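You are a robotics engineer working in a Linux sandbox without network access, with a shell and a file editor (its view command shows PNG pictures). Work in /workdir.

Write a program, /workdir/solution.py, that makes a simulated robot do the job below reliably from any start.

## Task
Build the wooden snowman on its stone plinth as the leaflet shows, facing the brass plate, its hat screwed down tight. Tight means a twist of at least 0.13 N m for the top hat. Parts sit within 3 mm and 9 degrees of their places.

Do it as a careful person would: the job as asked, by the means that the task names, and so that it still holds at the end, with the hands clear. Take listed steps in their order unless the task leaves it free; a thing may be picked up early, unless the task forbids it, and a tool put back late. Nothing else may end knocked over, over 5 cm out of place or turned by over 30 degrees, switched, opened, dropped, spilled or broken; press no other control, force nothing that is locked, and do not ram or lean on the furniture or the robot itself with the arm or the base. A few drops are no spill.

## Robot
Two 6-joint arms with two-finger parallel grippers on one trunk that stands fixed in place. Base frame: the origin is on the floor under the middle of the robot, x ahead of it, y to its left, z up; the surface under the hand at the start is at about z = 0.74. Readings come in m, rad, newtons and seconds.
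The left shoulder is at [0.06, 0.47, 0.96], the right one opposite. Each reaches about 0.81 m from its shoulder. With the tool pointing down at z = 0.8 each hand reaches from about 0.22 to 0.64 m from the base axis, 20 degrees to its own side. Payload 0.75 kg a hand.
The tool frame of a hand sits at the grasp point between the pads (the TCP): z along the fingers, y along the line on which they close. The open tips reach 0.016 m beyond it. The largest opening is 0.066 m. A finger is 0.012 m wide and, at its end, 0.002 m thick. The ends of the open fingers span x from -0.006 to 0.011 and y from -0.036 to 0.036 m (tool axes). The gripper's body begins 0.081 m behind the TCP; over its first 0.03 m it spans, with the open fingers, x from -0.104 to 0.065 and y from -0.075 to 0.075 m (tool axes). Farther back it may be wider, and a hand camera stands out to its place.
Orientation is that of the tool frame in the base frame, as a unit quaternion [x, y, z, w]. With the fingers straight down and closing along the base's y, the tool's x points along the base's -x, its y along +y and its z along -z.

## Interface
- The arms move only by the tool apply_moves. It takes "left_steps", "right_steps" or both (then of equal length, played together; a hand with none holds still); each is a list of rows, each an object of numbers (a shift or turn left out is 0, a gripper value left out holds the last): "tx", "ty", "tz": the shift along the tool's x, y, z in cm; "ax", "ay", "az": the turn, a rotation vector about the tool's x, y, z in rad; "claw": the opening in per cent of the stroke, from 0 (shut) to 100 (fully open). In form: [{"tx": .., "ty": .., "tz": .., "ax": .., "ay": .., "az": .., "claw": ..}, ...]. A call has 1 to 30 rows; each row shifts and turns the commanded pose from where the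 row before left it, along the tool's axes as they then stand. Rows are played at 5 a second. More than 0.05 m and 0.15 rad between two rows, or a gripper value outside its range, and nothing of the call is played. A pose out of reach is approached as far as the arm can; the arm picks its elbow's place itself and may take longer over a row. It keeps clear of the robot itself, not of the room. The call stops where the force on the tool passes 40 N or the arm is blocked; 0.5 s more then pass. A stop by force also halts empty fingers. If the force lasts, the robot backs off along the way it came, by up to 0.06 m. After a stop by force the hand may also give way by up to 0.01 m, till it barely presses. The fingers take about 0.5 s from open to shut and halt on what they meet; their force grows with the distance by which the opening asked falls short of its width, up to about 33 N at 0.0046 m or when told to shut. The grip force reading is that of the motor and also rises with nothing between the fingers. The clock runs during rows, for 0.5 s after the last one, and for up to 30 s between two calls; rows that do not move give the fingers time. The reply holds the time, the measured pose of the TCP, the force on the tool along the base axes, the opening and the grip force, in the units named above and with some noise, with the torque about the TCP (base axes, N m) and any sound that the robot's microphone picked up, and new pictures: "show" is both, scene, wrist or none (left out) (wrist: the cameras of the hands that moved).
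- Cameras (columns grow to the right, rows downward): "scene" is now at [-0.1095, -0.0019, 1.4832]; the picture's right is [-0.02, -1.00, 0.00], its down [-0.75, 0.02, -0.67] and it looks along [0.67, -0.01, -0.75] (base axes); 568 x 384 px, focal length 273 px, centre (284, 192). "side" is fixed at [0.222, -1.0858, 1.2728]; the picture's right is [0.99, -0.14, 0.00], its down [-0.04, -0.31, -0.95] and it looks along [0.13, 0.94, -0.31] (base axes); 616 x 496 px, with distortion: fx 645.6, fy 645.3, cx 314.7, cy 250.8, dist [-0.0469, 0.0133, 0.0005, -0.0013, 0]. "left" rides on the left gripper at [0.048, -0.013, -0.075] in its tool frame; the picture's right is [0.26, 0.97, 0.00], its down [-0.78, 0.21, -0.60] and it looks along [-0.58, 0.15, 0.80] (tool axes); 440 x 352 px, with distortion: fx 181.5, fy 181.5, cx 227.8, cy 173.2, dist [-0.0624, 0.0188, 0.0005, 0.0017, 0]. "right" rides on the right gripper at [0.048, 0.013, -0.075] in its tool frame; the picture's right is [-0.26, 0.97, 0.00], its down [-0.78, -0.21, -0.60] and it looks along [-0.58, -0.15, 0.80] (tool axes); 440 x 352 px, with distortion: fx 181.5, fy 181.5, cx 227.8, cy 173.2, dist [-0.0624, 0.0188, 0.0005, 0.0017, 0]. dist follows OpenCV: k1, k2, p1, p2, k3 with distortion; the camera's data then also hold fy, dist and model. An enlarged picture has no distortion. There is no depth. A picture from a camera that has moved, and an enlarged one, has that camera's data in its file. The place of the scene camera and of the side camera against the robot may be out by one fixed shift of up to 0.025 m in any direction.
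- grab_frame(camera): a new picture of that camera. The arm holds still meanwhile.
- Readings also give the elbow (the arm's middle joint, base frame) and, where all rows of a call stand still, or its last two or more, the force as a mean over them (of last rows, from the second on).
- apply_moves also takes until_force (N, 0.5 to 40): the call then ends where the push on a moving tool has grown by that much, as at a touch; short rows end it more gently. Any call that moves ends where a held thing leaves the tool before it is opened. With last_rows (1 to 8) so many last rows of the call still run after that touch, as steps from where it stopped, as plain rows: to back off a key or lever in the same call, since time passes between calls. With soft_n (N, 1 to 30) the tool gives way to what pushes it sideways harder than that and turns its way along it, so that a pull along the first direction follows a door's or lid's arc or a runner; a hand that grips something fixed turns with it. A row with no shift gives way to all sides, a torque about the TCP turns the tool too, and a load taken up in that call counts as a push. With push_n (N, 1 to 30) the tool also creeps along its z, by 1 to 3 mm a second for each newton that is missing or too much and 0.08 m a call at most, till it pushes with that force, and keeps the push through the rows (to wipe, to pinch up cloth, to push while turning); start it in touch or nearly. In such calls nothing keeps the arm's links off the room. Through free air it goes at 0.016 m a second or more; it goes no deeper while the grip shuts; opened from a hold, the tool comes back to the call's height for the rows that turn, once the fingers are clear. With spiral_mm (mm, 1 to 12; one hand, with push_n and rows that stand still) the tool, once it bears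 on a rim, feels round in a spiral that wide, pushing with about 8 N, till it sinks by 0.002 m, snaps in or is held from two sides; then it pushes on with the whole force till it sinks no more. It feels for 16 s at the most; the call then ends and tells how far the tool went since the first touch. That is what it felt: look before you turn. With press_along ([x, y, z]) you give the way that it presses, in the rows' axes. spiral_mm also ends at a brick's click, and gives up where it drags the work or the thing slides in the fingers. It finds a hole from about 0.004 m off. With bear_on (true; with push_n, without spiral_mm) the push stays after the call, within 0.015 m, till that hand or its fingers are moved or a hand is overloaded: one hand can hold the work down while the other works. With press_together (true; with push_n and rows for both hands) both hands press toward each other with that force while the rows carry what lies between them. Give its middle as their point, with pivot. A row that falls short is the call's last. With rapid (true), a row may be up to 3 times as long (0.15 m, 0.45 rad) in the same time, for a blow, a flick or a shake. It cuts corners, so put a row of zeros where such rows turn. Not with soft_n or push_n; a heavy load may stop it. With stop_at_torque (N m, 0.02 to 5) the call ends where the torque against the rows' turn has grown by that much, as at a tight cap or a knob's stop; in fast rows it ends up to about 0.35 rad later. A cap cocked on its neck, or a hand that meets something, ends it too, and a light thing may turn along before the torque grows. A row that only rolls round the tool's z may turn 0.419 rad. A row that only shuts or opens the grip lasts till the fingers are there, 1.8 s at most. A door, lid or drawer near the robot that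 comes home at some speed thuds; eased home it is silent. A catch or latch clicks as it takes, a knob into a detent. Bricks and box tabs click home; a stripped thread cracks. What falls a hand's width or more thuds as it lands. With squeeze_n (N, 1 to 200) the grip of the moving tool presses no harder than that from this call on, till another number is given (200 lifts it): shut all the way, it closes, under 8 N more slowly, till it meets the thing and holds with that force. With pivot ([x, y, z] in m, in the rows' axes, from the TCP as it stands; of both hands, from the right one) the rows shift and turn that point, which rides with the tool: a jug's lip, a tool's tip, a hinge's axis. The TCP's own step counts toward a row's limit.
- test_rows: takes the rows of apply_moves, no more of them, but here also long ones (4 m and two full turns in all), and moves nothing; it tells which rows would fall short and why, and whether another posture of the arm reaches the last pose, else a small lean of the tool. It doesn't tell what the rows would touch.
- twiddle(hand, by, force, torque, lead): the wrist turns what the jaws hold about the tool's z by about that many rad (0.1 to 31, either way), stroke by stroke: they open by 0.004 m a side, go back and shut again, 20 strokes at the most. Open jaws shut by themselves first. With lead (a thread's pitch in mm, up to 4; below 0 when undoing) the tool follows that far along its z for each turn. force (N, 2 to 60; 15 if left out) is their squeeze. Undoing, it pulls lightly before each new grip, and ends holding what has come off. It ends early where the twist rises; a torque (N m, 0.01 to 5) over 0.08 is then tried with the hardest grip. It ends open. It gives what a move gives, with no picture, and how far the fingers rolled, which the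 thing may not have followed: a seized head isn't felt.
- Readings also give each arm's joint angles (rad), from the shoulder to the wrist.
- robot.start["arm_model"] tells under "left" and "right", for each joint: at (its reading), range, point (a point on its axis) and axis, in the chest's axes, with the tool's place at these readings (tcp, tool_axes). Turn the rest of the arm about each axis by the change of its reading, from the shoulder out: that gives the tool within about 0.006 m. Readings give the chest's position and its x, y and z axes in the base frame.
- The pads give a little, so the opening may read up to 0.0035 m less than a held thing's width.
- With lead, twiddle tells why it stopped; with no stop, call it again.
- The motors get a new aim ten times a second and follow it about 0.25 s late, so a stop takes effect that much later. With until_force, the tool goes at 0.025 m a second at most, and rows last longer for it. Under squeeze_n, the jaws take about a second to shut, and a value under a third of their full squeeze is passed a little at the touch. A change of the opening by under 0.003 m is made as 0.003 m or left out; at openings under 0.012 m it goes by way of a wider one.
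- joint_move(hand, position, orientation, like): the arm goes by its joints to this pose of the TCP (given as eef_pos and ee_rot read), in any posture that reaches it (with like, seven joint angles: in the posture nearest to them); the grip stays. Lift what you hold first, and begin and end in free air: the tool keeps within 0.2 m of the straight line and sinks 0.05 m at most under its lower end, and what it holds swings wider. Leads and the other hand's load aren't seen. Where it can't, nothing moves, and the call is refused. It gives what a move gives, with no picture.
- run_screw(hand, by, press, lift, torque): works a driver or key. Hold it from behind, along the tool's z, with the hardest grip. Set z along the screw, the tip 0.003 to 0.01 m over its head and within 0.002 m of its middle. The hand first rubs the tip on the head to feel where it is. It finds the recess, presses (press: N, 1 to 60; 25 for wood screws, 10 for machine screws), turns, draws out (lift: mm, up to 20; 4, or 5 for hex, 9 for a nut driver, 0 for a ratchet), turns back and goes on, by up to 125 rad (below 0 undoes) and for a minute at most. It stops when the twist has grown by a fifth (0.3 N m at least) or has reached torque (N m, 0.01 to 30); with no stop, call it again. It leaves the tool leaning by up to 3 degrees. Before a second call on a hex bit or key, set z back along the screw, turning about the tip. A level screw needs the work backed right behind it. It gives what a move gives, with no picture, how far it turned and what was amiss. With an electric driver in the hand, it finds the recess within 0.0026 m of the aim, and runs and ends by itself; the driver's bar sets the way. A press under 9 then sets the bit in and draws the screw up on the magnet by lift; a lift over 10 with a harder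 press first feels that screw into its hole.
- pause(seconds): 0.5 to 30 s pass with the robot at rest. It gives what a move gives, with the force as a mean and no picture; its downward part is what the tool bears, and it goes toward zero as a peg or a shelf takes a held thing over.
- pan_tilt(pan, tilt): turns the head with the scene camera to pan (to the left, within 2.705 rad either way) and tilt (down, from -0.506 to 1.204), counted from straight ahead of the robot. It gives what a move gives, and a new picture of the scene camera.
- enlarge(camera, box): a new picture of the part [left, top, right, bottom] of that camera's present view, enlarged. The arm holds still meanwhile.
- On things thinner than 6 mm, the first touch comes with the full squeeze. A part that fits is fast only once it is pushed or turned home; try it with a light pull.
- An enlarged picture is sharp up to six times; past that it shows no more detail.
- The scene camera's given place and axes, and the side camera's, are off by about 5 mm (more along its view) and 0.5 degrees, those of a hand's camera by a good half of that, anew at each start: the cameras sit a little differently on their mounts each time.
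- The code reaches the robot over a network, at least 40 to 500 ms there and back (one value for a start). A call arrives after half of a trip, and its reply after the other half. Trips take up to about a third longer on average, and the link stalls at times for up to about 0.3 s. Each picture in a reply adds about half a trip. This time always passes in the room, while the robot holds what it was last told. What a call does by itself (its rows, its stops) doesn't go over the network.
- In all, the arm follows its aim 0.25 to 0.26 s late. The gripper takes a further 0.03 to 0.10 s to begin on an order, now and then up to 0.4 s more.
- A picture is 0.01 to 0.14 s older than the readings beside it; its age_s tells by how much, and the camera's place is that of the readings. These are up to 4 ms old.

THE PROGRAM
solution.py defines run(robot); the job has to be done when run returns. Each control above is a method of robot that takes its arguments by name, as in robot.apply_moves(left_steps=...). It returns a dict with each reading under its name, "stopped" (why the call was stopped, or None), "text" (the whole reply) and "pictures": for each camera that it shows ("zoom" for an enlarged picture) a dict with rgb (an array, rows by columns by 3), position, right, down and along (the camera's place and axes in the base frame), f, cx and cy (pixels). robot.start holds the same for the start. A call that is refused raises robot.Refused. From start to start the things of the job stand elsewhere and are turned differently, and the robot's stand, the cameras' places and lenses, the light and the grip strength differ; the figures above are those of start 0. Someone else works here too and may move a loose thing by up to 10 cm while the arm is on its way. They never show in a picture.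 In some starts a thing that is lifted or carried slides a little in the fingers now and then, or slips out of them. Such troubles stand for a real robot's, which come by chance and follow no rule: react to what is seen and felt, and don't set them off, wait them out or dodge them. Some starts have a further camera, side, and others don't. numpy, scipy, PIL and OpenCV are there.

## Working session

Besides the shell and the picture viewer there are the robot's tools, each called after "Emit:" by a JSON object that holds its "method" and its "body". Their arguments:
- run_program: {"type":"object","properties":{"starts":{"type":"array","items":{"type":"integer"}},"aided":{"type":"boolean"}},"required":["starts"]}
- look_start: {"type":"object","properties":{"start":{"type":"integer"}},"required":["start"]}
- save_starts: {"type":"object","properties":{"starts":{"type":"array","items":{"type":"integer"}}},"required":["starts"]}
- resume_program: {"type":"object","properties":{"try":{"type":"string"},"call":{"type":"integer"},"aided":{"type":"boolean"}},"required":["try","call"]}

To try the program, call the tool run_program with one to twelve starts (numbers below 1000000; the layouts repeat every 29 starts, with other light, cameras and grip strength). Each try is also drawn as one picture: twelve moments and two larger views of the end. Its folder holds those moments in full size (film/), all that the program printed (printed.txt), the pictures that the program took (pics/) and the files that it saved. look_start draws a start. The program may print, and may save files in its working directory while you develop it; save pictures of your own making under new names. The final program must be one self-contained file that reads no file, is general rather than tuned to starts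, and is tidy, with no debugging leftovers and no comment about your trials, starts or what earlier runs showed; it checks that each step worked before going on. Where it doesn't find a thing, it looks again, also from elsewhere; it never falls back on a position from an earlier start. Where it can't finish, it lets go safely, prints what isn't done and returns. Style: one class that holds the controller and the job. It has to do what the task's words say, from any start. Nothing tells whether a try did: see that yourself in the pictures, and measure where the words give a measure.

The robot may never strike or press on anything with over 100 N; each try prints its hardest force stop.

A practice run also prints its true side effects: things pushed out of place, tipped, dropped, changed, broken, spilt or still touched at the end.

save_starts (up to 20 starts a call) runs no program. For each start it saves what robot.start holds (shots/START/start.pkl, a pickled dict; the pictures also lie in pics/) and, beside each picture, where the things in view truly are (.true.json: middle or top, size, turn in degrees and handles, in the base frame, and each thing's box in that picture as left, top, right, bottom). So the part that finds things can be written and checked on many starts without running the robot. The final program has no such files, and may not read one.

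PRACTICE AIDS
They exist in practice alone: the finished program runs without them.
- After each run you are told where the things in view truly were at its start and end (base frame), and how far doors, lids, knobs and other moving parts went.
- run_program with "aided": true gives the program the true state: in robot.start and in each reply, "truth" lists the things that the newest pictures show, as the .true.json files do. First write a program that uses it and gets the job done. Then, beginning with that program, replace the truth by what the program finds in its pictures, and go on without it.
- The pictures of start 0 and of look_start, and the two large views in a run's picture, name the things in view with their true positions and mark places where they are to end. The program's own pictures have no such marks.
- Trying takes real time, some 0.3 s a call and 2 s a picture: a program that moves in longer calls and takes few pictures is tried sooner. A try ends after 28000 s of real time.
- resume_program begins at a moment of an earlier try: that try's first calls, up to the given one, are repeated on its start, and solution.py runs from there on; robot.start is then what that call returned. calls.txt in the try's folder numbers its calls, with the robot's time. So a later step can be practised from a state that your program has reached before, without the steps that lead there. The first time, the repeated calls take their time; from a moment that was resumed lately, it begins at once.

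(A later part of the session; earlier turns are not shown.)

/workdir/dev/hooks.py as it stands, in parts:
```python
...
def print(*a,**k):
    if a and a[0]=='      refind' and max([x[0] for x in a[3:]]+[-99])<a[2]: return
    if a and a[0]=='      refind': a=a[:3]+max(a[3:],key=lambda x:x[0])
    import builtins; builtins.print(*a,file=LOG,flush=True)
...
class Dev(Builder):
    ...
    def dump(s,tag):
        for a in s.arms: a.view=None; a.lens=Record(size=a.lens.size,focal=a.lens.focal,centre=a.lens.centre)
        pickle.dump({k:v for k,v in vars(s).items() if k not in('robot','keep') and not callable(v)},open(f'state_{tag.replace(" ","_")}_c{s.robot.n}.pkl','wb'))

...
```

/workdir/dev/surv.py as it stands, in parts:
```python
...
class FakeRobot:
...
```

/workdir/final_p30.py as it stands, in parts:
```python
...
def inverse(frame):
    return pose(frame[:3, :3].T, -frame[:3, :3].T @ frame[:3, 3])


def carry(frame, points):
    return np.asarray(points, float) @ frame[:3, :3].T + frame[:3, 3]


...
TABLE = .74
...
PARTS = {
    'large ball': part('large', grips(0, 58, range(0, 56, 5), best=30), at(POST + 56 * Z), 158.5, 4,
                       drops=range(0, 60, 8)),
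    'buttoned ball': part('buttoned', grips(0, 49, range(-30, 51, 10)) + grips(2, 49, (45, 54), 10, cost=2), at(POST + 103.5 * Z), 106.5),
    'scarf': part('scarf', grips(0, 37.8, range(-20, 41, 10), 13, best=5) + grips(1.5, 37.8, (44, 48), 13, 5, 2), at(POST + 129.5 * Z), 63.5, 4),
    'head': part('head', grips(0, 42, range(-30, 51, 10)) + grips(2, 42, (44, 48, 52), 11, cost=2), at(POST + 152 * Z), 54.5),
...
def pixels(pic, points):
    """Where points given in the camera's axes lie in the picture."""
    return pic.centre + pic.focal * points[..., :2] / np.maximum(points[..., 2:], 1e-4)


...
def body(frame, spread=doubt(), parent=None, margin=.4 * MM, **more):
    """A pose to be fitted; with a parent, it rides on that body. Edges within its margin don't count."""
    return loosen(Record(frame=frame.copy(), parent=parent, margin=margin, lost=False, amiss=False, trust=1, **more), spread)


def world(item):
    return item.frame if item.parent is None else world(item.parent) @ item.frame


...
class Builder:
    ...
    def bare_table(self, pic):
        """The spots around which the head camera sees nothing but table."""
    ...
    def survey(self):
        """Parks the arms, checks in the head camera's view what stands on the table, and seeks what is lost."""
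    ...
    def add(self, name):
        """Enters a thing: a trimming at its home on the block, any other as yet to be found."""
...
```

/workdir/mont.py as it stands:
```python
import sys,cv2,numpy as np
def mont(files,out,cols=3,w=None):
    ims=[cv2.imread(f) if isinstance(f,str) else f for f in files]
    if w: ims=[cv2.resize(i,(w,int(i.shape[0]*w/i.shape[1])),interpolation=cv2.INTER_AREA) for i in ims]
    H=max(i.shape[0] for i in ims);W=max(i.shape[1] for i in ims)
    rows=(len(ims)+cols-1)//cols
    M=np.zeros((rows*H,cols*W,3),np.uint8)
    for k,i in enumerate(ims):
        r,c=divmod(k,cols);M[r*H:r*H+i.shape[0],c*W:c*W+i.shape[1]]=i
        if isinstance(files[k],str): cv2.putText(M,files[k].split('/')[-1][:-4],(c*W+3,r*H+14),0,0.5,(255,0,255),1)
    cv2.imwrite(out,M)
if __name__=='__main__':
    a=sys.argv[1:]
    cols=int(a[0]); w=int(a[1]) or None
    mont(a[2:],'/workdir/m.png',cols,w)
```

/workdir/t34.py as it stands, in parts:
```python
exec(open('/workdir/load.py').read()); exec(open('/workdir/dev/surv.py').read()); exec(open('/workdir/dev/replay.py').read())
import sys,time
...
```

```bash
cd /workdir && sed -n 1245,1583p solution.py
```

```text
                return arm
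        return None

    def inspect(self, thing):
        """Looks at a part from a safe distance, and finds anew how it is turned about its axis.
        A loose part that doesn't bear a close look counts as lost."""
        frame, turns, seated, loose = world(thing), PARTS[thing.name].turns, self.entered(thing), thing.parent is None
        aside = frame[:3, 1] if thing.kind in ('buttoned', 'head') else X * (thing.kind in ('broom', 'nose'))
        direction = rot(spokes(3)[thing.misses % 3] * 25 * DEG * (thing.misses > 0)) @ (frame[:3, 2] if seated else unit(Z - .5 * aside))
        arm = self.vantage(carry(frame, PARTS[thing.name].grips[0].point), cone(direction), .15 if seated else .2)
        if not arm:
            thing.misses += 1
            raise Trouble(f'no hand can look at the {thing.name}')
        for close in (False, True)[:1 + (turns < ROUND and thing.parent is not self.things['block'])]:
            thing.support = 0
            self.look(arm, *[thing] * (not loose), focus=carry(world(thing), thing.skin) if close else None)
            if loose and thing.support < .55:
                return self.lose(thing)
            if close:
                turn_to_fit(self.sights(arm.view, arm.camera, [thing], self.known() + [arm.fingers])[0], 2 * np.pi / turns, 4)

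    def watch(self, arm, place, guided):
        """Looks closely at the held part by a place, and gives its twist from the seat. Where a hole or a
        post guides the part, that tells how it lies in the fingers."""
        thing = arm.held
        mouth = carry(self.seat(place, place.entry), np.multiply(cuboid((-20, 20), (-20, 20), (-30, 0)), MM))
        sunk = place.entry - twist(self.seat(place), world(thing))[5] > 6 * MM
        if guided:
            self.lodge(thing, place, (1, 1, 1, 0, 0, 1))
        try:
            self.look(arm, *filter(None, [not sunk and thing, place.base]), focus=np.vstack([mouth, carry(world(thing), thing.skin)]))
        finally:
            if guided:
                self.hold(arm, thing)
        return twist(self.seat(place), world(thing))

    # ------------------------------------------------------------ finding things

    def panorama(self):
        """A sharp picture of the table from the head, pieced together from enlarged ones at one brightness."""
        raw = self.note(self.robot.pan_tilt(pan=0, tilt=.95))['pictures']['scene']
        whole, zoom = picture(raw), 4
        corners = pixels(whole, carry(inverse(whole.told), cuboid((.15, .8), (-.56, .56), (TABLE, TABLE + .19))))
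        low, high = np.maximum(corners.min(0), 0).astype(int), np.minimum(corners.max(0), whole.size).astype(int)
        step = whole.size // zoom
        canvas = np.zeros((*(zoom * (high - low))[::-1], 3), np.float32)
        starts = [np.linspace(first, last - size, int(np.ceil((last - first) / size))).astype(int).tolist()
                  for first, last, size in zip(low, high, step)]
        for left, top in itertools.product(*starts):
            box = [left, top, left + int(step[0]), top + int(step[1])]
            tile = np.float32(self.robot.enlarge(camera='scene', box=box)['pictures']['zoom']['rgb'])
            small = cv2.resize(tile, tuple(step.tolist()), interpolation=cv2.INTER_AREA)
            gain = np.median((raw['rgb'][top:box[3], left:box[2]] + 1.0) / (small + 1), axis=(0, 1))
            (x, y), (width, height) = zoom * ((left, top) - low), zoom * step
            canvas[y:y + height, x:x + width] = cv2.resize(tile, (width, height)) * gain
        return lens_picture(canvas, whole.focal * zoom, (whole.centre + .5 - low) * zoom - .5, whole.told)

    def seek(self, pic, camera, thing, middle, reach):
        """Searches a picture around a point for a lost thing: first upright on the table, and then fallen."""
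        big = thing.name not in PARTS
        pitch = (6 if big else 3) * MM
        spots = np.stack(np.meshgrid(*[np.arange(mid - size, mid + size, pitch) for mid, size in zip(middle, reach)], 0), -1).reshape(-1, 3)
        turns = range(-135, -44, 3) if thing.kind == 'leaflet' else range(0, 360, 6) if big else (0, 30, 60)
        rests = [standing(thing.kind, 0, 0, turn * DEG) for turn in turns if thing.kind in STANDS]
        if rests:
            self.identify(pic, camera, thing, rests, spots, self.solids()[len(TRUNK):])
        if thing.lost and thing.dropped:
            rests += [pose(Z * turn * DEG) @ lying(thing, *way) for way in LIES.get(thing.kind, ()) for turn in range(0, 360, 8)]
            taken = []
            for other in self.known():
                solids = solids_at(other.shape, world(other))
                if other.kind in ('plinth', 'block'):
                    slab = solids.pop(0)
                    spots[gaps(spots + Z * (TABLE + 10 * MM), [slab]) < 0, 2] = slab.facets[..., 2].max() - TABLE
                taken += solids
            self.identify(pic, camera, thing, rests, spots, taken)

    def identify(self, pic, camera, thing, rests, spots, taken):
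        """Takes a lost thing for found where its outline, with all that rides on it, lies on a picture's edges."""
        riders = [other for other in self.things.values() if any(item is thing for item in lineage(other))]
        probe = body(np.eye(4), shape=shape(*[placed(other.shape, inverse(world(thing)) @ world(other)) for other in riders]))
        big, sight = thing.name not in PARTS, Record(pic=pic, camera=camera, body=probe, screens=self.known())
        scale = pic.focal / np.linalg.norm(world(camera)[:3, 3] - spots.mean(0) - Z * TABLE)
        coarse = blanked(shrunk(pic, max(1, (4.8 if big else 2.4) * MM * scale)), world(camera), taken)
        spots = spots[gaps(spots + Z * (TABLE + 10 * MM), taken) > 10 * MM]
        before, results = (camera.frame, camera.spread * (camera is self.head)), []
        for probe.frame in scan(coarse, camera, probe, np.array(rests), spots, 12):
            upright, camera.frame = probe.frame[2, 2] > .9, before[0]
            level = pose(probe.frame[:3, :3].T, thing.skin.mean(0) * (not upright))
            sway = ON_TABLE if upright else about(level, ON_TABLE + doubt(2, .5)) + doubt(15 * Z * (thing.kind == 'arm'))
            bodies = [loosen(probe, doubt(2 * Z * big, (4, 4, 0)) if upright else sway / 2), loosen(camera, before[1])]
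            search([sight], [probe])
            refine([sight], bodies)
            if upright and not big:
                turn_to_fit(sight, 2 * np.pi / PARTS[thing.name].turns)
            results.append((sight.support * (sight.count > 15), probe.frame, sway, camera.frame, camera.spread))
            if results[-1][0] > .9:
                break
        support, frame, sway, *fitted = max(results, key=lambda result: result[0], default=(0, None, None))
        found = support > (.65 if big else .74)
        camera.frame, camera.spread = fitted if found else before
        if found:
            thing.frame, thing.parent, thing.lost, thing.stirred = frame, None, False, True
            self.attach(thing, None, sway)
            thing.spread = thing.spread + doubt(4 * Z * (not big))

    def bare_table(self, pic):
        """The spots around which the head camera sees nothing but table."""
        spots = np.stack(np.meshgrid(np.arange(.26, .56, .02), np.arange(-.34, .35, .02), TABLE), -1).reshape(-1, 3)
        around = np.vstack([spokes(24) * radius for radius in (.01, .025, .04, .055)])
        places = pixels(pic, carry(inverse(world(self.head)), spots[:, None] + around))
        columns, rows = np.moveaxis(np.clip(np.rint(places), 0, pic.size - 1).astype(int), -1, 0)
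        colours = np.log(pic.colours[rows, columns] + 10)
        even = np.ptp(colours, axis=1).max(1) < .25
        plain = np.abs(colours.mean(1) - np.median(colours[even], axis=(0, 1))).max(1) < .2 if even.any() else even
        vacated = [(*thing.frame[:2, 3], TABLE) for thing in self.known() if thing.name in PARTS and thing.parent is None]
        return np.vstack([spots[even & plain], *vacated])

    def survey(self):
        """Parks the arms, checks in the head camera's view what stands on the table, and seeks what is lost."""
        for arm in self.arms:
            self.park(arm)
        pic = self.panorama()
        if self.head is None:
            self.head = body(pic.told, about(pose(pic.told[:3, :3].T), doubt((.4, .4, 0), (0, 0, 14))))
        else:
            loosen(self.head, doubt(.1, 2))
            standing_things = [thing for thing in self.known() if thing.parent is None]
            for name in self.match(pic, self.head, self.head, standing_things):
                self.lose(self.things[name])
        for thing in list(self.things.values()) * 2:
            thing.amiss = thing.amiss and thing.parent is not None
            if thing.lost:
                self.seek(pic, self.head, thing, *((.72, 0), (.16, .35)) if thing.kind == 'leaflet' else ((.46, .06), (.27, .46)))
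        self.bare = np.vstack([self.bare, self.bare_table(pic)])

    def seek_by_hand(self, thing):
        """Seeks a lost thing with a hand's camera: around its last place, and then all over the table."""
        last = [thing.frame[:2, 3]] if thing.frame[:2, 3].any() else []
        for middle in last + [(x, y) for y in (.05, .32, -.22) for x in (.54, .33)]:
            arm = self.vantage(np.r_[middle, TABLE], cone(Z), .34)
            if arm:
                self.look(arm)
                self.seek(self.snap(arm), arm.camera, thing, middle, (.14, .16))
            if not thing.lost:
                return
        raise Trouble(f'the {thing.name} is nowhere to be seen')

    # ------------------------------------------------------------ choosing the way for a part

    def add(self, name):
        """Enters a thing: a trimming at its home on the block, any other as yet to be found."""
        kind, home = (PARTS[name].kind, PARTS[name].home) if name in PARTS else (name, None)
        thing = self.things[name] = body(np.eye(4), name=name, kind=kind, shape=SHAPES[kind], skin=skin(SHAPES[kind], 6 * MM))
        thing.lost, thing.askew, thing.dropped, thing.stirred = home is None, False, False, False
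        thing.sake, thing.misses, thing.support, thing.grips = None, 0, 0, name in PARTS and PARTS[name].grips
        if home:
            thing.frame = home.mouth @ shift(-Z * home.depth)
            thing.parent, thing.bed = self.things[home.host], home.depth
            thing.sway, thing.spread = SEATED, doubt((2, 2, 2 * (kind == 'earmuffs')), .5)

    def attach(self, thing, parent, sway, bed=0.0):
        """Lets a thing ride on a hand or another thing, or lie on the table, from where it is now.
        `sway` is how it may shift there, and `bed` how deep it sits in its parent."""
        thing.frame = world(thing) if parent is None else inverse(world(parent)) @ world(thing)
        thing.parent, thing.sway, thing.spread, thing.bed, thing.trust, thing.misses = parent, sway, sway / 16, bed, 1, 0

    def lose(self, thing):
        self.attach(thing, None, ON_TABLE)
        thing.lost, thing.dropped, thing.amiss, thing.askew = True, thing.name in PARTS, False, False
        for arm in self.arms:
            if arm.held is thing:
                arm.held = arm.place = None

    def hold(self, arm, thing):
        """Lets a part ride in the fingers. A slim one may swing there; and as one camera tells its distance badly,
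        it is trusted little."""
        slim = PARTS[thing.name].peg > 0
        self.attach(thing, arm.hand, about(inverse(world(thing)) @ arm.hand.frame, IN_FINGERS + SWINGING * slim))
        arm.held, thing.anchor, thing.trust = thing, thing.frame, .02 if slim else 1

    def lodge(self, thing, place, free):
        """Lets a part ride at a place, with those of its deviations from the seat that are free there."""
        self.attach(thing, place.base, IN_HOLE if place.entry else ON_TABLE, place.entry)
        off = twist(place.seat, thing.frame) * free
        thing.frame = moved(place.seat, np.r_[off[:5], max(off[5], -.5 * MM)])

    def settle(self, thing, place, tilt):
        """Lets a peg sink to the floor of an upright hole. In a slanting one it droops, and keeps its tilt to the side."""
        up, middle = world(thing)[2, :3], shift(Z * place.entry / 2)
        if up[2] > .9:
            thing.frame = thing.frame @ shift(-Z * twist(place.seat, thing.frame)[5] / 2)
        else:
            up = unit(up * (1, 1, 0))
            thing.frame = thing.frame @ middle @ pose(np.cross(up, Z) * DROOP + up * np.clip(tilt @ up, -PLAY, PLAY)) @ inverse(middle)
            thing.spread = thing.sway = about(middle, doubt(np.abs(up) + (.4, .4, 3), (.1, .1, 1.5)))

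    def seat(self, place, height=0.0):
        return (place.seat if place.base is None else world(place.base) @ place.seat) @ shift(Z * height)

    def goal(self, thing):
        """A part's seat on the plinth; `ahead` is the cost that remains after each turn of it there."""
        item = PARTS[thing.name]
        seat = inverse(PARTS[item.host].seat) @ item.seat if item.host in PARTS else item.seat
        return Record(base=self.things[item.host], seat=seat, entry=item.entry, drops=item.drops, final=True,
                      ahead=np.where(np.arange(ROUND) % (ROUND // item.turns), np.inf, 0))

    def misfit(self, thing):
        """How a part lies against the nearest of its right poses on the plinth, as a twist; and that pose."""
        item = PARTS[thing.name]
        seats = world(self.things['plinth']) @ item.seat @ SPINS[::ROUND // item.turns]
        offs = np.array([twist(seat, world(thing)) for seat in seats])
        turn = np.linalg.norm(offs[:, :3], axis=1).argmin()
        return offs[turn] * (1, 1, item.turns < ROUND, 1, 1, 1), turn * (ROUND // item.turns)

    def entered(self, thing):
        """Whether a part is on its post or in its hole, though maybe not all the way or turned amiss."""
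        off = twist(self.seat(self.goal(thing)), world(thing))
        return np.hypot(*off[3:5]) < 4 * MM and -4 * MM < off[5] < PARTS[thing.name].entry - 2 * MM

    def cheapest(self, costs):
        """The index of the least cost; the more often a step has failed, the likelier that of another low one."""
        whims = self.chance.gumbel(size=np.shape(costs)) * max(self.failures - 2, 0) / 2
        return np.unravel_index(np.argmin(costs - whims), np.shape(costs))

    def stopovers(self, thing):
        """Places where a part can wait for a new grip: empty holes or its home for a trimming, else free spots on the table."""
        item, solids, places = PARTS[thing.name], self.solids(but=thing), []
        for hole in UPRIGHT_HOLES * (item.peg > 0) + [item.home] * (thing.kind in ('nose', 'earmuffs')):
            base, entry = self.things[hole.host], min(hole.depth, item.peg or hole.depth)
            if gaps(carry(world(base) @ hole.mouth, [Z * 5 * MM]), solids)[0] > 2 * MM:
                places.append(Record(base=base, seat=hole.mouth @ shift(-Z * entry), entry=entry))
        if thing.kind in STANDS:
            places = [Record(base=None, seat=standing(thing.kind, *spot), entry=0.0) for spot in self.free_spots(thing)]
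        return [Record(**vars(place), drops=(min(place.entry, 2 * MM),), final=False, ahead=np.full(ROUND, np.inf)) for place in places]

    def open_table(self, thing):
        """The spots of bare table that have room for a part, and how much."""
        room = gaps(self.bare + Z * 15 * MM, self.solids(but=thing)[len(TRUNK):], .1)
        return self.bare[room > 45 * MM], room[room > 45 * MM]

    def free_spots(self, thing):
        """The roomiest spots of bare table to the left, in the middle and to the right."""
        spots, room = self.open_table(thing)
        return sorted({tuple(spots[np.argmax(room - .3 * np.linalg.norm(spots[:, :2] - middle, axis=1)), :2])
                       for middle in ((.36, .22), (.3, 0), (.45, 0), (.36, -.22)) if len(spots)})

    def leave_costs(self, arm, holds, place, solids):
        frame = self.seat(place)
        return grip_costs(arm, holds, frame, frame[:3, 2] * (place.entry + HOVER), solids, place.drops)

    def take_costs(self, thing, solids, frame=None):
        frame = world(thing) if frame is None else frame
        run = frame[:3, 2] * (thing.bed + HOVER) if thing.bed else Z * HOVER
        return np.array([grip_costs(arm, thing.grips, frame, run, solids)[0] for arm in self.arms])

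    def later_cost(self, thing, moves):
        """The cost of taking a part when its turn has come, if some things are first moved to other poses."""
        frames = {other.name: world(other) for other in self.known()}
        for name in itertools.takewhile(lambda name: name != thing.name, PARTS):
            frames[name] = frames['plinth'] @ PARTS[name].seat
        frames.update(moves)
        own = frames.pop(thing.name)
        solids = [s for name, frame in frames.items() for s in solids_at(self.things[name].shape, frame)]
        return self.take_costs(thing, TRUNK + solids, own).min()

    def routes(self, thing, detours):
        """The places where a part can go next, and the cost of bringing it home by each arm, grip and side.
        A part that is moved for the sake of a later grip only goes to a stopover."""
        holds, solids = thing.grips, self.solids(but=thing)
        places = [self.goal(thing)] + (self.stopovers(thing) if detours else [])
        costs = np.array([[turnings(self.leave_costs(arm, holds, place, solids)[0]) for arm in self.arms] for place in places])

        def remaining():
            ahead = np.array([place.ahead for place in places])
            return (costs + ahead[:, None, :, None, None]).min((0, 2)) + [hold.costs for hold in holds]

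        for _ in range(2):
            rest = remaining()
            for cost, place in zip(costs[1:], places[1:]):
                place.ahead = REGRIP + (cost + rest[:, None]).min((0, 2, 3))
        for place in places if thing.sake else ():
            allowed = place.base is not self.things['plinth']
            place.ahead = place.ahead + (self.later_cost(thing.sake, {thing.name: self.seat(place)}) if allowed else np.inf)
        return places, remaining()

    def way_costs(self, thing):
        """The cost of bringing a part to its seat by each arm, grip and side. Notes the places on its way."""
        taking = self.take_costs(thing, self.solids(but=thing))
        for detours in (bool(thing.sake), True):
            thing.places, rest = self.routes(thing, detours and taking.min() < np.inf)
            if (taking + rest).min() < REGRIP or detours:
                return taking + rest

    def choose_mover(self, thing):
        """What to move now so that a loose part can be taken in its turn: the part itself, which the growing
        snowman would put out of reach, or a tall trimming that stands before it. None if nothing need be moved."""
        later = self.later_cost(thing, {})
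        for mover in (thing, self.things['broom'], self.things['tree']) if later > 2 * REGRIP else ():
            if mover is thing or not mover.lost and self.later_cost(thing, {mover.name: np.eye(4)}) < later - REGRIP:
                mover.sake = thing
                if self.way_costs(mover).min() < later + REGRIP:
                    return mover
                mover.sake = None
        return None

    def choose_grip(self, thing):
        """The arm and the grip that bring a part to its seat most easily."""
        holds = PARTS[thing.name].grips
        for thing.grips in (holds, holds + staggered(holds)):
            costs = self.way_costs(thing)
            if costs.min() < np.inf:
                break
        else:
            raise Trouble(f'no grip for the {thing.name}')
        holds = thing.grips
        which, row, spin = self.cheapest(costs)
        return self.arms[which], Record(tool=holds[row].tools[spin], width=holds[row].width)

    def direct_cost(self, thing):
        """The cost of mounting a part without setting it down on the way."""
        return (self.take_costs(thing, self.solids(but=thing)) + self.routes(thing, False)[1]).min()

    def choose_place(self, arm):
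        """Where the held part goes next, as it now lies in the fingers."""
        thing = arm.held
        hold, solids = Record(tools=SPINS @ inverse(thing.frame), width=arm.width + 1.5 * MM), self.solids(but=thing)
        for _ in range(2):
            costs, drops = np.swapaxes([self.leave_costs(arm, [hold], place, solids) for place in thing.places], 0, 1)[:, :, 0]
            costs += [place.ahead for place in thing.places]
            if costs.min() < np.inf:
                which, turn = self.cheapest(costs)
                place = thing.places[which]
                return Record(base=place.base, seat=place.seat @ SPINS[turn], entry=place.entry,
                              drop=drops[which, turn], final=place.final)
            thing.places = self.routes(thing, True)[0]
        thing.askew = True
        raise Trouble(f'no place for the {thing.name}')
```

```bash
cd /workdir && sed -n 405,448p solution.py; sed -n 910,1000p solution.py; sed -n 1103,1183p solution.py
```

```text
FINGER_TIP.edges = FINGER_TIP.edges[FINGER_TIP.edges[:, 2] > -23 * MM]
WHOLE_FINGER = shape(*[polyhedron(finger_corners(FINGER[i:i + 2])) for i in range(3)])
PALM = shape(polyhedron(cuboid((-37, 37), (-75, 75), (-135, -81))),
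             polyhedron(cuboid((-104, -37), (-35, 35), (-135, -81))),
             polyhedron(cuboid((37, 65), (-26, 26), (-111, -65))),
             polyhedron(cuboid((-40, 40), (-40, 40), (-240, -135))))
FINGER_SKIN, PALM_SKIN = skin(WHOLE_FINGER, 5 * MM), skin(PALM, 15 * MM)


# ---------------------------------------------------------------- laying shapes over pictures

def lens_picture(rgb, focal, centre, told):
    """An undistorted picture with its lens, and its tints' slopes for the edge search."""
    colours = cv2.GaussianBlur(np.asarray(rgb, np.float32), (0, 0), .8)
    layers = np.array([colours @ np.float32(tint) for tint in TINTS.values()])
    return Record(colours=colours, slopes=np.stack(np.gradient(layers, axis=(2, 1)), axis=-1),
                  size=np.array(colours.shape[1::-1]), focal=focal, centre=centre, told=told)


def picture(raw):
    axes = Rotation.from_matrix(np.array([raw['right'], raw['down'], raw['along']]).T).as_matrix()
    return lens_picture(raw['rgb'], raw['f'], np.array([raw['cx'], raw['cy']]) - .5, pose(axes, raw['position']))


def shrunk(pic, factor):
    small = cv2.resize(pic.colours, None, fx=1 / factor, fy=1 / factor, interpolation=cv2.INTER_AREA)
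    return lens_picture(small, pic.focal / factor, (pic.centre + .5) / factor - .5, pic.told)


def blanked(pic, camera, solids):
    """A picture without the edges that lie on some solids."""
    mask = np.ones(pic.size[::-1], np.float32)
    for item in solids:
        corners = carry(inverse(camera), item.facets.reshape(-1, 3))
        if corners[:, 2].min() > .02:
            cv2.fillConvexPoly(mask, cv2.convexHull(np.int32(pixels(pic, corners))), 0)
    return Record(**{**vars(pic), 'slopes': pic.slopes * cv2.erode(mask, np.ones((3, 3)))[..., None]})


def pixels(pic, points):
    """Where points given in the camera's axes lie in the picture."""
    return pic.centre + pic.focal * points[..., :2] / np.maximum(points[..., 2:], 1e-4)


class Trouble(Exception):
    """A step did not work."""


class Builder:
    def __init__(self, robot):
        self.robot = robot
        self.things, self.head, self.bare = {}, None, np.zeros((0, 3))
        self.tight, self.shaken, self.screwed, self.rounds = False, False, 0.0, 0
        self.chance, self.failures = np.random.default_rng(0), 0
        self.arms = [self.new_arm(name, side) for name, side in SIDES.items()]
        self.note(robot.start)
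        for name in ('block', 'leaflet', 'plinth', *PARTS):
            self.add(name)

    def new_arm(self, name, side):
        """An arm's state. `error` is what its readings lack: six joint angles and a shift of its base."""
        start = self.robot.start
        joints = read_joints(start, name)
        hand = body(tool_at(side, joints))
        lens = picture(start['pictures'][name])
        camera = body(inverse(hand.frame) @ lens.told, parent=hand)
        return Record(name=name, side=side, hand=hand, camera=camera, lens=lens, fingers=body(np.eye(4), parent=hand, margin=1.5 * MM),
                      command=joints, lags=np.zeros((3, 6)), error=np.zeros(9), held=None, place=None, joints=joints, reach=.595,
                      spread=np.diag(np.array([.012, .015, .015, .045, .045, .045, .014, .014, .01]) ** 2))

    # ------------------------------------------------------------ readings and motion

    def note(self, reply):
        for arm in self.arms:
            joints = read_joints(reply, arm.name)
            way = np.linalg.norm(joints - arm.joints)
            arm.spread = arm.spread + way * np.diag(np.r_[[.004] * 6, [.001] * 3] ** 2)
            arm.joints, arm.width = joints, reply[arm.name + '_grip_width']
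            arm.torque = np.dot(reply[arm.name + '_wrist_torque'], tool_at(arm.side, joints)[:3, 2])
            arm.hand.frame = self.true_tool(arm, joints)
        return reply

    def true_tool(self, arm, joints):
        return shift(arm.error[6:]) @ tool_at(arm.side, joints + arm.error[:6])

    def solve(self, arm, tools):
        joints = readings_for(arm, tools)
        if not within(joints).all():
            raise Trouble(f'a pose is out of the {arm.name} arm\'s reach')
        return joints

    def play(self, arm, path):
        """Takes the joints along a path, aiming past it by as much as each joint sags and sticks.
        Gives the way that each joint last turned."""
        here, ways, aims = arm.joints, [np.zeros(6, int)], []
        for joints in path:
            turning = np.abs(joints - here) > .0007
            ways.append(np.where(turning, np.sign(joints - here), ways[-1]).astype(int))
            here = np.where(turning, joints, here)
            sag, play = sticking(arm.side, here)
            aims.append(here + sag + ways[-1] * play + arm.lags[ways[-1], range(6)])
        first_ways = np.array(ways)[np.abs(ways).argmax(0), range(6)]
        sag, play = sticking(arm.side, arm.joints)
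        commands = [arm.command]
        for aim in [arm.joints + sag + first_ways * np.maximum(play - .004, 0), *aims]:
            step = twist(tool_at(arm.side, commands[-1]), tool_at(arm.side, aim))
            parts = 1 + int(max(np.linalg.norm(step[:3]) / .14, np.linalg.norm(step[3:]) / .046))
            commands += list(np.linspace(commands[-1], aim, parts + 1)[1:])
        commands.append(commands[-1])
        for first in range(0, len(commands) - 1, 30):
            batch = commands[first:first + 31]
            steps = [twist(tool_at(arm.side, start), tool_at(arm.side, end)) for start, end in zip(batch, batch[1:])]
            rows = [dict(zip(ROW_KEYS, (step * (1, 1, 1, 100, 100, 100)).tolist())) for step in steps]
            reply, arm.command = self.note(self.robot.apply_moves(**{arm.name + '_steps': rows})), batch[-1]
            if reply['stopped']:
                arm.command = arm.joints + sticking(arm.side, arm.joints)[0] / 2
                if wrist_span(arm.side, arm.hand.frame) > .572:
                    arm.reach -= 7 * MM
                raise Trouble(f'the {arm.name} arm was stopped: {reply["stopped"]}')
        return ways[-1]

    def follow(self, arm, path):
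        """Plays a path through free air and learns from its end how far the joints lag each way."""
        ways = self.play(arm, path)
        if np.abs(arm.joints - path[-1]).max() > .08:
            raise Trouble(f'the {arm.name} arm fell short')
        arm.lags[ways, range(6)] += np.abs(ways) * np.clip((path[-1] - arm.joints) * .3, -.003, .003)

    def line(self, arm, tool, pace=12 * MM):
        """The joints' path along a straight line to a tool pose, easing off at its end."""
        start = arm.hand.frame
        step = twist(start, tool)
        count = int(np.ceil(max(np.linalg.norm(step[3:]) / pace, np.linalg.norm(step[:3]) / .06, 1e-3) * 1.5))
        shares = np.sin(np.linspace(0, np.pi / 2, count + 1)[1:])
        return self.solve(arm, np.array([moved(start, step * share) for share in shares]))
    def claw(self, arm, width, squeeze=FIRM):
        rows = [{'claw': float(np.clip(100 * width / WIDEST, 0, 100))}, {}]
        self.note(self.robot.apply_moves(**{arm.name + '_steps': rows}, squeeze_n=squeeze))

    # ------------------------------------------------------------ seeing with a hand's camera

    def snap(self, arm, focus=None):
        """An undistorted picture of all that a hand's camera sees, or an enlarged one of some points."""
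        size = arm.lens.size
        middle = half = size / 2
        if focus is not None:
            places = pixels(arm.lens, carry(inverse(world(arm.camera)), focus))
            half = half * np.clip(((np.ptp(places, axis=0) + 30) / size).max(), 1 / 3, 1)
            middle = np.clip((places.min(0) + places.max(0)) / 2, half, size - half)
        box = np.rint(np.r_[middle - half, middle + half]).astype(int).tolist()
        return picture(self.robot.enlarge(camera=arm.name, box=box)['pictures']['zoom'])

    def sights(self, pic, camera, things, screens):
        return [Record(pic=pic, camera=camera, body=thing, screens=[other for other in screens if other is not thing])
                for thing in things]

    def calibrate_camera(self, arm):
        """Finds how the camera truly sits on its hand from the finger tips in its picture."""
        pic = self.snap(arm)
        arm.fingers.shape = both_fingers(FINGER_TIP, arm.width)
        sights = self.sights(pic, loosen(arm.camera, doubt(.3, 3)), [arm.fingers], [])
        search(sights, [arm.camera])
        refine(sights, [arm.camera])
        return sights[0].support > .7

    def match(self, pic, camera, mover, things, fingers=(), subject=None):
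        """Fits the body that bears the camera, and the things in view. The subject, and what fits badly, is
        sought farther off; what still doesn't fit is left out. Gives the names of those things."""
        sights = [sight for sight in self.sights(pic, camera, things, [*self.known(), *fingers]) if len(outline(sight).points) > 8]
        before, missed = [(item, item.frame, item.spread) for item in [mover] + things], []
        while True:
            for item, item.frame, spread in before:
                loosen(item, spread if item is mover else spread + item.sway * .002)
            if not sights:
                return missed
            bodies = [mover] + [sight.body for sight in sights]
            search([sight for sight in sights if sight.body.parent is not mover], [mover])
            for sight in sights:
                if sight.body.parent is None:
                    search([sight], [sight.body], 1500)
            refine(sights, bodies, (6, 3, 2))
            for sight in [sight for sight in sights if sight.support < .45 or sight.body is subject]:
                refind(sight, sights, fingers)
            refine(sights, bodies, (2,))
            poor = [sight.body.name for sight in sights if sight.support < .4 and sight.count > 15]
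            for sight in sights:
                sight.body.support = sight.support
                if sight.count > 15:
                    sight.body.amiss = sight.support < .33
            if not poor:
                return missed
            sights, missed = [sight for sight in sights if sight.body.name not in poor], missed + poor

    def look(self, arm, *needed, focus=None):
        """Fits the hand's true pose, and the things near it, to a fresh picture of the hand's camera.
        The far end of a held stick shows only through the narrow gap between the fingers."""
        arm.view, arm.fingers.shape = self.snap(arm, focus), both_fingers(WHOLE_FINGER, arm.width)
        believed, arm.fingers.margin = arm.hand.frame, (-.5 if arm.held and arm.width < 8 * MM else 1.5) * MM
        rates = np.hstack([joint_rates(arm.side, arm.joints + arm.error[:6], shift(-arm.error[6:]) @ believed),
                           np.vstack([np.zeros((3, 3)), believed[:3, :3].T])])
        expected = rates @ arm.spread @ rates.T + doubt(.03, .15)
        near = [thing for thing in self.known()
                if thing.kind != 'leaflet' and np.linalg.norm(world(thing)[:3, 3] - believed[:3, 3]) < .4]
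        if arm.held and arm.held.parent is arm.hand:
            arm.held.frame, arm.held.spread = arm.held.anchor, about(inverse(arm.held.anchor), GRIPPED)
        missed = self.match(arm.view, arm.camera, loosen(arm.hand, expected), near, [arm.fingers, *self.partner(arm)], arm.held)
        gain = arm.spread @ rates.T @ np.linalg.inv(expected)
        arm.error = arm.error + gain @ twist(believed, arm.hand.frame)
        arm.spread = arm.spread - gain @ (expected - arm.hand.spread) @ gain.T
        tall = [self.things[name] for name in ('plinth', 'block') if self.things[name].amiss]
        for thing in [*needed, *tall]:
            if thing.name in missed:
                thing.misses, thing.amiss, thing.sway = thing.misses + 1, True, thing.sway * (2.5 if thing.parent else 1)
                raise Trouble(f'the {thing.name} is not where it was')
            thing.misses *= thing.support < .65
```

View /workdir/runs/055_start149/pics/130_scene.png

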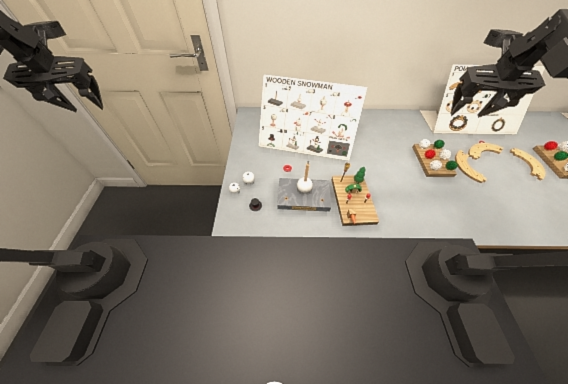

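```bash
cd /workdir; ls dev; cat mk.sh; ls runs | sed 's/_start/ /' | awk '{a[$2%29]=$1"_start"$2} END{for(k=0;k<29;k++) printf "%d:%s ", k, a[k]; print ""}'; ls runs/055_start149/pics | head -24 | tr '\n' ' '; cat runs/055_start149/pics/*_scene.json | head -c 900; nproc
```

```text
base.py
ctl.py
e1.py
e10.py
e11.py
e12.py
e13.py
e14.py
e15.py
e2.py
e3.py
e30.py
e4.py
e5.py
e6.py
e7.py
e8.py
e9.py
ed.py
full.py
hooks.py
kept.py
lay.py
mos.py
pegs.py
plot.py
rect.py
replay.py
res.py
surv.py
tools.py
unused.py
#!/bin/bash
cd /workdir; if [ -z "$1" ]; then cat src/*.py | grep -v '#D$' > solution.py; else cat src/*.py dev/hooks.py dev/$1.py > solution.py; fi; python3 -c "import ast;ast.parse(open('/workdir/solution.py').read())"
0:052_start87 1:055_start146 2:054_start118 3:054_start119 4:055_start149 5:055_start121 6:054_start122 7:054_start123 8:054_start124 9:054_start125 10:054_start126 11:055_start127 12:055_start157 13:055_start129 14:055_start130 15:055_start131 16:055_start132 17:055_start133 18:055_start134 19:055_start135 20:052_start107 21:052_start108 22:054_start138 23:052_start110 24:052_start111 25:054_start141 26:052_start113 27:052_start114 28:052_start115 
000_left.json 000_left.png 000_right.json 000_right.png 000_scene.json 000_scene.png 000_side.json 000_side.png 007_scene.json 007_scene.png 008_zoom.json 008_zoom.png 009_zoom.json 009_zoom.png 010_zoom.json 010_zoom.png 011_zoom.json 011_zoom.png 012_zoom.json 012_zoom.png 013_zoom.json 013_zoom.png 014_zoom.json 014_zoom.png {"position": [-0.1285, 0.0108, 1.4634], "right": [0.1365, -0.9906, 0.0], "down": [-0.8669, -0.1194, -0.484], "along": [0.4794, 0.0661, -0.8751], "f": 223.5, "cx": 284.0, "cy": 192.0, "age_s": 0.029}{"position": [-0.1175, -0.0001, 1.4733], "right": [-0.0008, -1.0, 0.0], "down": [-0.8123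, 0.0007, -0.5832], "along": [0.5832, -0.0005, -0.8123], "f": 223.5, "cx": 284.0, "cy": 192.0, "age_s": 0.035}{"position": [-0.1175, -0.0001, 1.4733], "right": [-0.0009, -1.0, 0.0], "down": [-0.8123, 0.0007, -0.5832], "along": [0.5832, -0.0005, -0.8123], "f": 223.5, "cx": 284.0, "cy": 192.0, "age_s": 0.032}{"position": [-0.1175, -0.0001, 1.4733], "right": [-0.0009, -1.0, 0.0], "down": [-0.8123, 0.0007, -0.5832], "along": [0.5832, -0.0005, -0.8123], "f": 223.5, "cx": 284.0, "cy": 192.0, "age_s": 0.046}{"position": [-0.1175, -0.0001, 1.4733], "right": [-0.0009, -1.0, 0.0], "down": [-0.8123, 0.0007, -0.5832], 2
```

```bash
cd /workdir && cat dev/surv.py | head -60; sed -n 1,20p solution.py; sed -n 225,240p solution.py; sed -n 258,312p solution.py; sed -n 346,394p solution.py
```

```text
import json,pickle,os
from PIL import Image
def raw_of(f):
    raw=json.load(open(f)); raw['rgb']=np.array(Image.open(f[:-4]+'png').convert('RGB')); return raw
class FakeRobot:
    "replays the first panorama of a run"
    def __init__(s,run):
        s.d=f'/workdir/runs/{run}/pics'; st=int(run.split('start')[1])%29
        s.start=pickle.load(open(f'/workdir/shots/{st}/start.pkl','rb'))
        s.scene=[f for f in sorted(glob.glob(s.d+'/*_scene.json')) if '000_' not in f][0]
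        s.z=iter(sorted(glob.glob(s.d+'/*_zoom.json')))
    def pan_tilt(s,**k): return dict(s.start,pictures=dict(scene=raw_of(s.scene)))
    def enlarge(s,**k): return dict(pictures=dict(zoom=raw_of(next(s.z))))
"""Builds the wooden snowman on its stone plinth, as the leaflet shows.

The joints' readings are degrees off, so every grip and every fit is steered by sight: the
outlines of measured shapes are laid over the pictures of the hand cameras and the head camera.
"""
import itertools
from types import SimpleNamespace as Record

import cv2
import numpy as np
from scipy.spatial import ConvexHull
from scipy.spatial.transform import Rotation

MM = 1e-3
DEG = np.pi / 180
X, Y, Z = np.eye(3)


# ---------------------------------------------------------------- poses

        points.append(shares @ facet / count)
    points = np.vstack([s.facets.reshape(-1, 3) for s in piece.solids] + points)
    return points[np.unique(points // spacing, axis=0, return_index=True)[1]]


def gaps(points, solids, limit=.05):
    """How far each point lies from the nearest of the solids, at least; below zero inside one."""
    result = np.full(len(points), limit)
    low, high = points.min(0), points.max(0)
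    for item in solids:
        if np.linalg.norm(item.middle - np.clip(item.middle, low, high)) < item.radius + limit:
            near = np.flatnonzero(((points - item.middle) ** 2).sum(1) < (item.radius + limit) ** 2)
            result[near] = np.minimum(result[near], (points[near] @ item.planes[:, :3].T + item.planes[:, 3]).max(1))
    return result




SHAPES = {
    'plinth': shape(
        polyhedron(cuboid((-100, 100), (-65, 65), (0, 30)), 'any', 'any', 2.5),
        polyhedron(np.array(cuboid((-5, 5), (-5, 5), (30, 171)) + cuboid((-3, 3), (-3, 3), (174,))) + POST, 'any'),
        placed(turned([(2.5, 174), (2.5, 188.5)]), at(POST)),
        *[spot(SOCKET * (side, 1, 1), Z, radius, tint)
          for side in (-1, 1) for radius, tint in ((3, 'dark'), (6.3, 'any'))],
        patch([(-45, -65.5, 6), (45, -65.5, 6), (45, -65.5, 24), (-45, -65.5, 24)], -Y, 'wood', 2)),
    'block': shape(
        polyhedron(cuboid((-65, 65), (-110, 110), (0, 24)), 'wood', 'any', 2.5),
        polyhedron(cuboid((-47, -23), (-92, -72), (24, 58)), 'any'),
        polyhedron(cuboid((-9, 9), (17, 35), (24, 56)), 'any'), placed(turned([(4.5, 56), (4.5, 61)]), at(26 * Y)),
        *[spot((x, y, 24), Z, 3.2, 'dark') for x in (-35, 35) for y in (-25, 80)]),
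    'leaflet': shape(polyhedron([(x, y, z) for x in (-210, 210) for y, z in ((-96, 0), (-94, 0), (41, 264))], 'any', None, 4),
                     polyhedron([(x, y, z) for x in (-210, 210) for y, z in ((-93, 0), (96, 0), (43, 262))])),
    'large': shape(ball(29, 26), bore(26), bore(-26)),
    'buttoned': shape(
        ball(24.5, 21.5), bore(21.5), bore(-21.5),
        *[spot(24.3 * bearing(90 * side, ARM_RISE), bearing(90 * side, ARM_RISE), 3.2, 'dark') for side in (-1, 1)],
        *[bead(24.3 * bearing(0, rise), 3.5, 1.7) for rise in (-22, .5, 23)]),
    'head': shape(
        ball(21, 18), bore(18), bore(-18), spot(20.8 * bearing(0, NOSE_RISE), bearing(0, NOSE_RISE), 2.9, 'dark'),
        *[bead(20.9 * bearing(25.3 * side, 27.6), 2.5, 1.3) for side in (-1, 1)]),
    'scarf': shape(turned([(16.3, -4.5), (18.9, -2.5), (18.9, 2.5), (16.3, 4.5)], 'red'),
                   bore(4.5, 'any'), bore(-4.5, 'any')),
    'hat': shape(turned([(25, 0), (25, 4)], 'dark'), turned([(14.6, 4), (14.95, 10.8)]),
                 turned([(14.95, 10.8), (16, 31.2), (14.9, 32.3)], 'dark'), ribbon(15, 4, 10.8, 'red')),
    'earmuffs': shape(
        arch(mirrored([(12.3, 4), (21, -.2), (25.9, -8)]), mirrored([(12.3, 0), (18.5, -3.2), (22.4, -9.8)]), 10, 'green'),
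        *[placed(turned([(11, 21.9), (11, 27.4), (9, 29.5)], 'green'), at((0, 0, -18.1), 90 * side * Y)) for side in (1, -1)],
        bore(4, 'any')),
    'arm': shape(
        turned([(2.2, 0), (2.95, 1), (2.95, 37.2)], 'dark'), turned([(6, 37.2), (6, 42.4)], 'any'), ribbon(6, 37.2, 42.4, 'pale'),
        turned([(4.4, 40.4), (7.05, 47), (7.05, 57.1), (5, 61.75), (1, 64)], 'red'),
        placed(oval(3.05, 5.1, 'red'), at((0, -7.9, 51), 28 * X))),
    'nose': shape(
        turned([(2, 0), (2.7, 1), (2.7, 10)], 'any'),
        turned([(6.1, 10), (6.4, 12), (5.9, 24), (1.6, 42)], 'red')),
    'broom': shape(
        turned([(2.2, 0), (2.9, 1), (2.9, 84.2)], 'dark'), turned([(5.7, 84.2), (5.7, 87.3)], 'any'),
        turned([(6.45, 87.3), (6.45, 93.9)], 'red'), ribbon(6.45, 87.3, 93.9, 'red'),
        turned([(6.25, 93.9), (10.8, 120.7)], 'any')),
    'tree': shape(
        turned([(2.2, 0), (3, 1), (3, 15)], 'dark'), turned([(6, 15), (6, 26.5)], 'dark'),
        turned([(20.8, 26.5), (20.8, 33.8), (11.4, 50.6)], 'green'),
        turned([(16.2, 50.6), (16.2, 57.6), (8.8, 74.6)], 'green'),
        turned([(11.6, 74.6), (11.6, 81.2), (.9, 99)], 'green')),
}


ROUND = 24
SPINS = np.array([pose(Z * step * 2 * np.pi / ROUND) for step in range(ROUND)])

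PARTS = {
    'large ball': part('large', grips(0, 58, range(0, 56, 5), best=30), at(POST + 56 * Z), 158.5, 4,
                       drops=range(0, 60, 8)),
    'buttoned ball': part('buttoned', grips(0, 49, range(-30, 51, 10)) + grips(2, 49, (45, 54), 10, cost=2), at(POST + 103.5 * Z), 106.5),
    'scarf': part('scarf', grips(0, 37.8, range(-20, 41, 10), 13, best=5) + grips(1.5, 37.8, (44, 48), 13, 5, 2), at(POST + 129.5 * Z), 63.5, 4),
    'head': part('head', grips(0, 42, range(-30, 51, 10)) + grips(2, 42, (44, 48, 52), 11, cost=2), at(POST + 152 * Z), 54.5),
    'nose': part('nose', grips(20, 12.4, range(-10, 101, 10), 9, best=30) + grips(20, 12.4, (60, 80), 12, 60, 4),
                 at(POST + 152 * Z + 10.8 * bearing(0, NOSE_RISE), (90 - NOSE_RISE) * X), 10, ROUND,
                 hole(at((-35, -92.3, 47.8), 90 * X), 9), 10, 'head'),
    'left arm': arm_part(1),
    'right arm': arm_part(-1),
    'earmuffs': part('earmuffs', grips(-17, 57, range(-20, 61, 10), 9, spins=(6, 18))
                     + grips(-1, 20, range(-10, 61, 10), 11, 30, 1, (0, 12), -18)
                     + grips(-17, 22, range(20, 81, 10), 10, 40, 1.5, (0, 12), -25.5),
                     at(POST + 170 * Z), 18.5, 2, hole(at((0, 26, 61)), 5)),
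    'hat': part('hat', grips(20, 30.5, range(-30, 41, 5), 6, best=0, aside=-1) + grips(27, 31.5, (44, 48, 52, 56, 70, 85), 11, 0, 1),
                at(POST + 174 * Z), 14.5, ROUND, drops=(4.5,)),
    'tree': part('tree', grips(77.5, 23.2, range(-10, 81, 10), best=35) + grips(54, 32.4, range(-10, 81, 10), best=35),
                 at(SOCKET - 15 * Z), 15, ROUND, hole(at((35, 80, 24)), 15), 15, drops=(2,)),
    'broom': part('broom', grips(50, 5.8, range(40, 101, 10), 9, best=55) + grips(50, 5.8, (60, 80), 12, 60, 4)
                  + grips(90.8, 13, (20, 30, 40), best=35, cost=2) + grips(90.8, 13, range(50, 101, 10), best=50, cost=7)
                  + grips(90.8, 13, range(-90, -49, 10), best=-70, cost=7),
                  at(SOCKET * (-1, 1, 1) - 18 * Z), 18, ROUND, hole(at((-35, 80, 24)), 18), 84, drops=(2,)),
}
UPRIGHT_HOLES = [PARTS[name].home for name in ('left arm', 'right arm', 'tree', 'broom')] + [
    hole(at(SOCKET * (side, 1, 1)), 18, 'plinth') for side in (1, -1)]
STANDS = {'plinth': 2, 'block': 0, 'leaflet': 0, 'large': 26, 'buttoned': 21.5, 'head': 18, 'scarf': 4.5, 'hat': 0}
LIES = {'nose': [(92.4, 0)], 'arm': [(85, 0), (85, 180)], 'broom': [(86.2, 0)], 'tree': [(100.9, 0)],
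        'hat': [(108.3, 0)], 'earmuffs': [(93, 90), (93, -90)]}


def standing(kind, x, y, turn=0.0):
    """The pose of a thing that stands upright on the table."""
    return pose(Z * turn, (x, y, TABLE + STANDS[kind] * MM))


def lying(thing, tilt, roll):
    """The pose of a part that lies on the table with its middle over the origin, tilted and rolled by some degrees."""
    frame = pose(Y * tilt * DEG) @ pose(Z * roll * DEG)
    points = carry(frame, thing.skin)
    return shift((*-points.mean(0)[:2], TABLE - points[:, 2].min())) @ frame


# ---------------------------------------------------------------- the hand

PINCH = np.array([3, 0, 8]) * MM
FINGER = [(16, -.8, 8.9, 0, 2), (-25, -15.1, 17.6, 3.8, 18.5), (-50, -25, 29, 6, 27), (-81, -25, 22, 6, 27)]
```

```bash
cd /workdir && mkdir -p cache && cat > dev/bare1.py <<'EOF'
import sys,glob,os
os.environ['OMP_NUM_THREADS']=os.environ['OPENBLAS_NUM_THREADS']='1'
exec(open('/workdir/final_p30.py').read())
exec(open('/workdir/dev/surv.py').read())
last={}
for r in sorted(os.listdir('/workdir/runs')):
    if '_start' in r and glob.glob(f'/workdir/runs/{r}/pics/00[1-9]_scene.json'): last[int(r.split('start')[1])%29]=r
order=[4]+[k for k in range(29) if k!=4]
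for k in order[int(sys.argv[1])::2]:
    try:
        b=Builder(FakeRobot(last[k])); b.park=lambda a:None
        keep={}
        pan=b.panorama
        def p(): keep['pic']=pan(); return keep['pic']
        b.panorama=p
        b.survey()
        pic=keep['pic']; del pic.slopes
        pickle.dump(dict(pic=pic,head=b.head.frame,things={t.name:(world(t),t.lost) for t in b.things.values()},bare=b.bare),open(f'/workdir/cache/bare{k}.pkl','wb'))
        print(k,last[k],[t.name for t in b.things.values() if t.lost],len(b.bare),flush=True)
    except Exception as e: print(k,'ERR',repr(e),flush=True)
EOF
(timeout 280 python3 dev/bare1.py 0 > b0.txt 2>&1 &) ; (timeout 280 python3 dev/bare1.py 1 > b1.txt 2>&1 &); sleep 45; cat b0.txt b1.txt
```

```text
4 055_start149 [] 25
1 055_start146 [] 16
0 052_start87 [] 50
2 054_start118 [] 103
```

```bash
cd /workdir && cat > dev/bare2.py <<'EOF'
import sys,glob,os,pickle
exec(open(sys.argv[1]).read())
from mont import mont
ims=[]
for k in [int(a) for a in sys.argv[2:]] or range(29):
    f=f'/workdir/cache/bare{k}.pkl'
    if not os.path.exists(f): continue
    d=pickle.load(open(f,'rb'))
    b=Builder.__new__(Builder); b.things={}; b.head=body(d['head'])
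    for name in ('block','leaflet','plinth',*PARTS): b.add(name)
    for n,(fr,lost) in d['things'].items():
        t=b.things[n]
        if t.parent is None: t.frame,t.lost=fr,lost
    pic=d['pic']; bare=b.bare_table(pic)
    # top view of the table plane
    xs,ys=np.arange(.8,.18,-.0025),np.arange(.52,-.48,-.0025)
    g=np.stack(np.meshgrid(xs,ys,TABLE,indexing='ij'),-1)[:,:,0]
    p=np.float32(pixels(pic,carry(inverse(d['head']),g)))
    im=cv2.remap(np.uint8(np.clip(pic.colours,0,255)),p[...,0],p[...,1],cv2.INTER_LINEAR)[...,::-1].copy()
    for s in bare: cv2.circle(im,(int((.52-s[1])/.0025),int((.8-s[0])/.0025)),2,(255,0,255),-1)
    cv2.putText(im,str(k),(3,16),0,.6,(0,255,255),2); ims.append(im)
mont(ims,'/workdir/m.png',4,None)
EOF
sleep 100; cat b0.txt b1.txt; PYTHONPATH=. python3 dev/bare2.py final_p30.py
```

```text
4 055_start149 [] 25
1 055_start146 [] 16
3 054_start119 [] 43
6 054_start122 [] 123
8 054_start124 [] 17
10 054_start126 [] 76
12 055_start157 [] 125
14 055_start130 [] 122
0 052_start87 [] 50
2 054_start118 [] 103
5 055_start121 [] 111
7 054_start123 [] 28
9 054_start125 [] 112
11 055_start127 [] 54
13 055_start129 [] 21
15 055_start131 [] 60
Traceback (most recent call last):
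  File "/workdir/dev/bare2.py", line 2, in <module>
    exec(open(sys.argv[1]).read())
    ~~~~^^^^^^^^^^^^^^^^^^^^^^^^^^
  File "<string>", line 9, in <module>
ModuleNotFoundError: No module named 'cv2'
```

View /workdir/m.png

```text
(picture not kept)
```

```bash
cd /workdir && sed -i "s/^from mont import mont/sys.path.append('\/workdir'); from mont import mont/" dev/bare2.py && python3 dev/bare2.py final_p30.py
```

```text
(no output)
```

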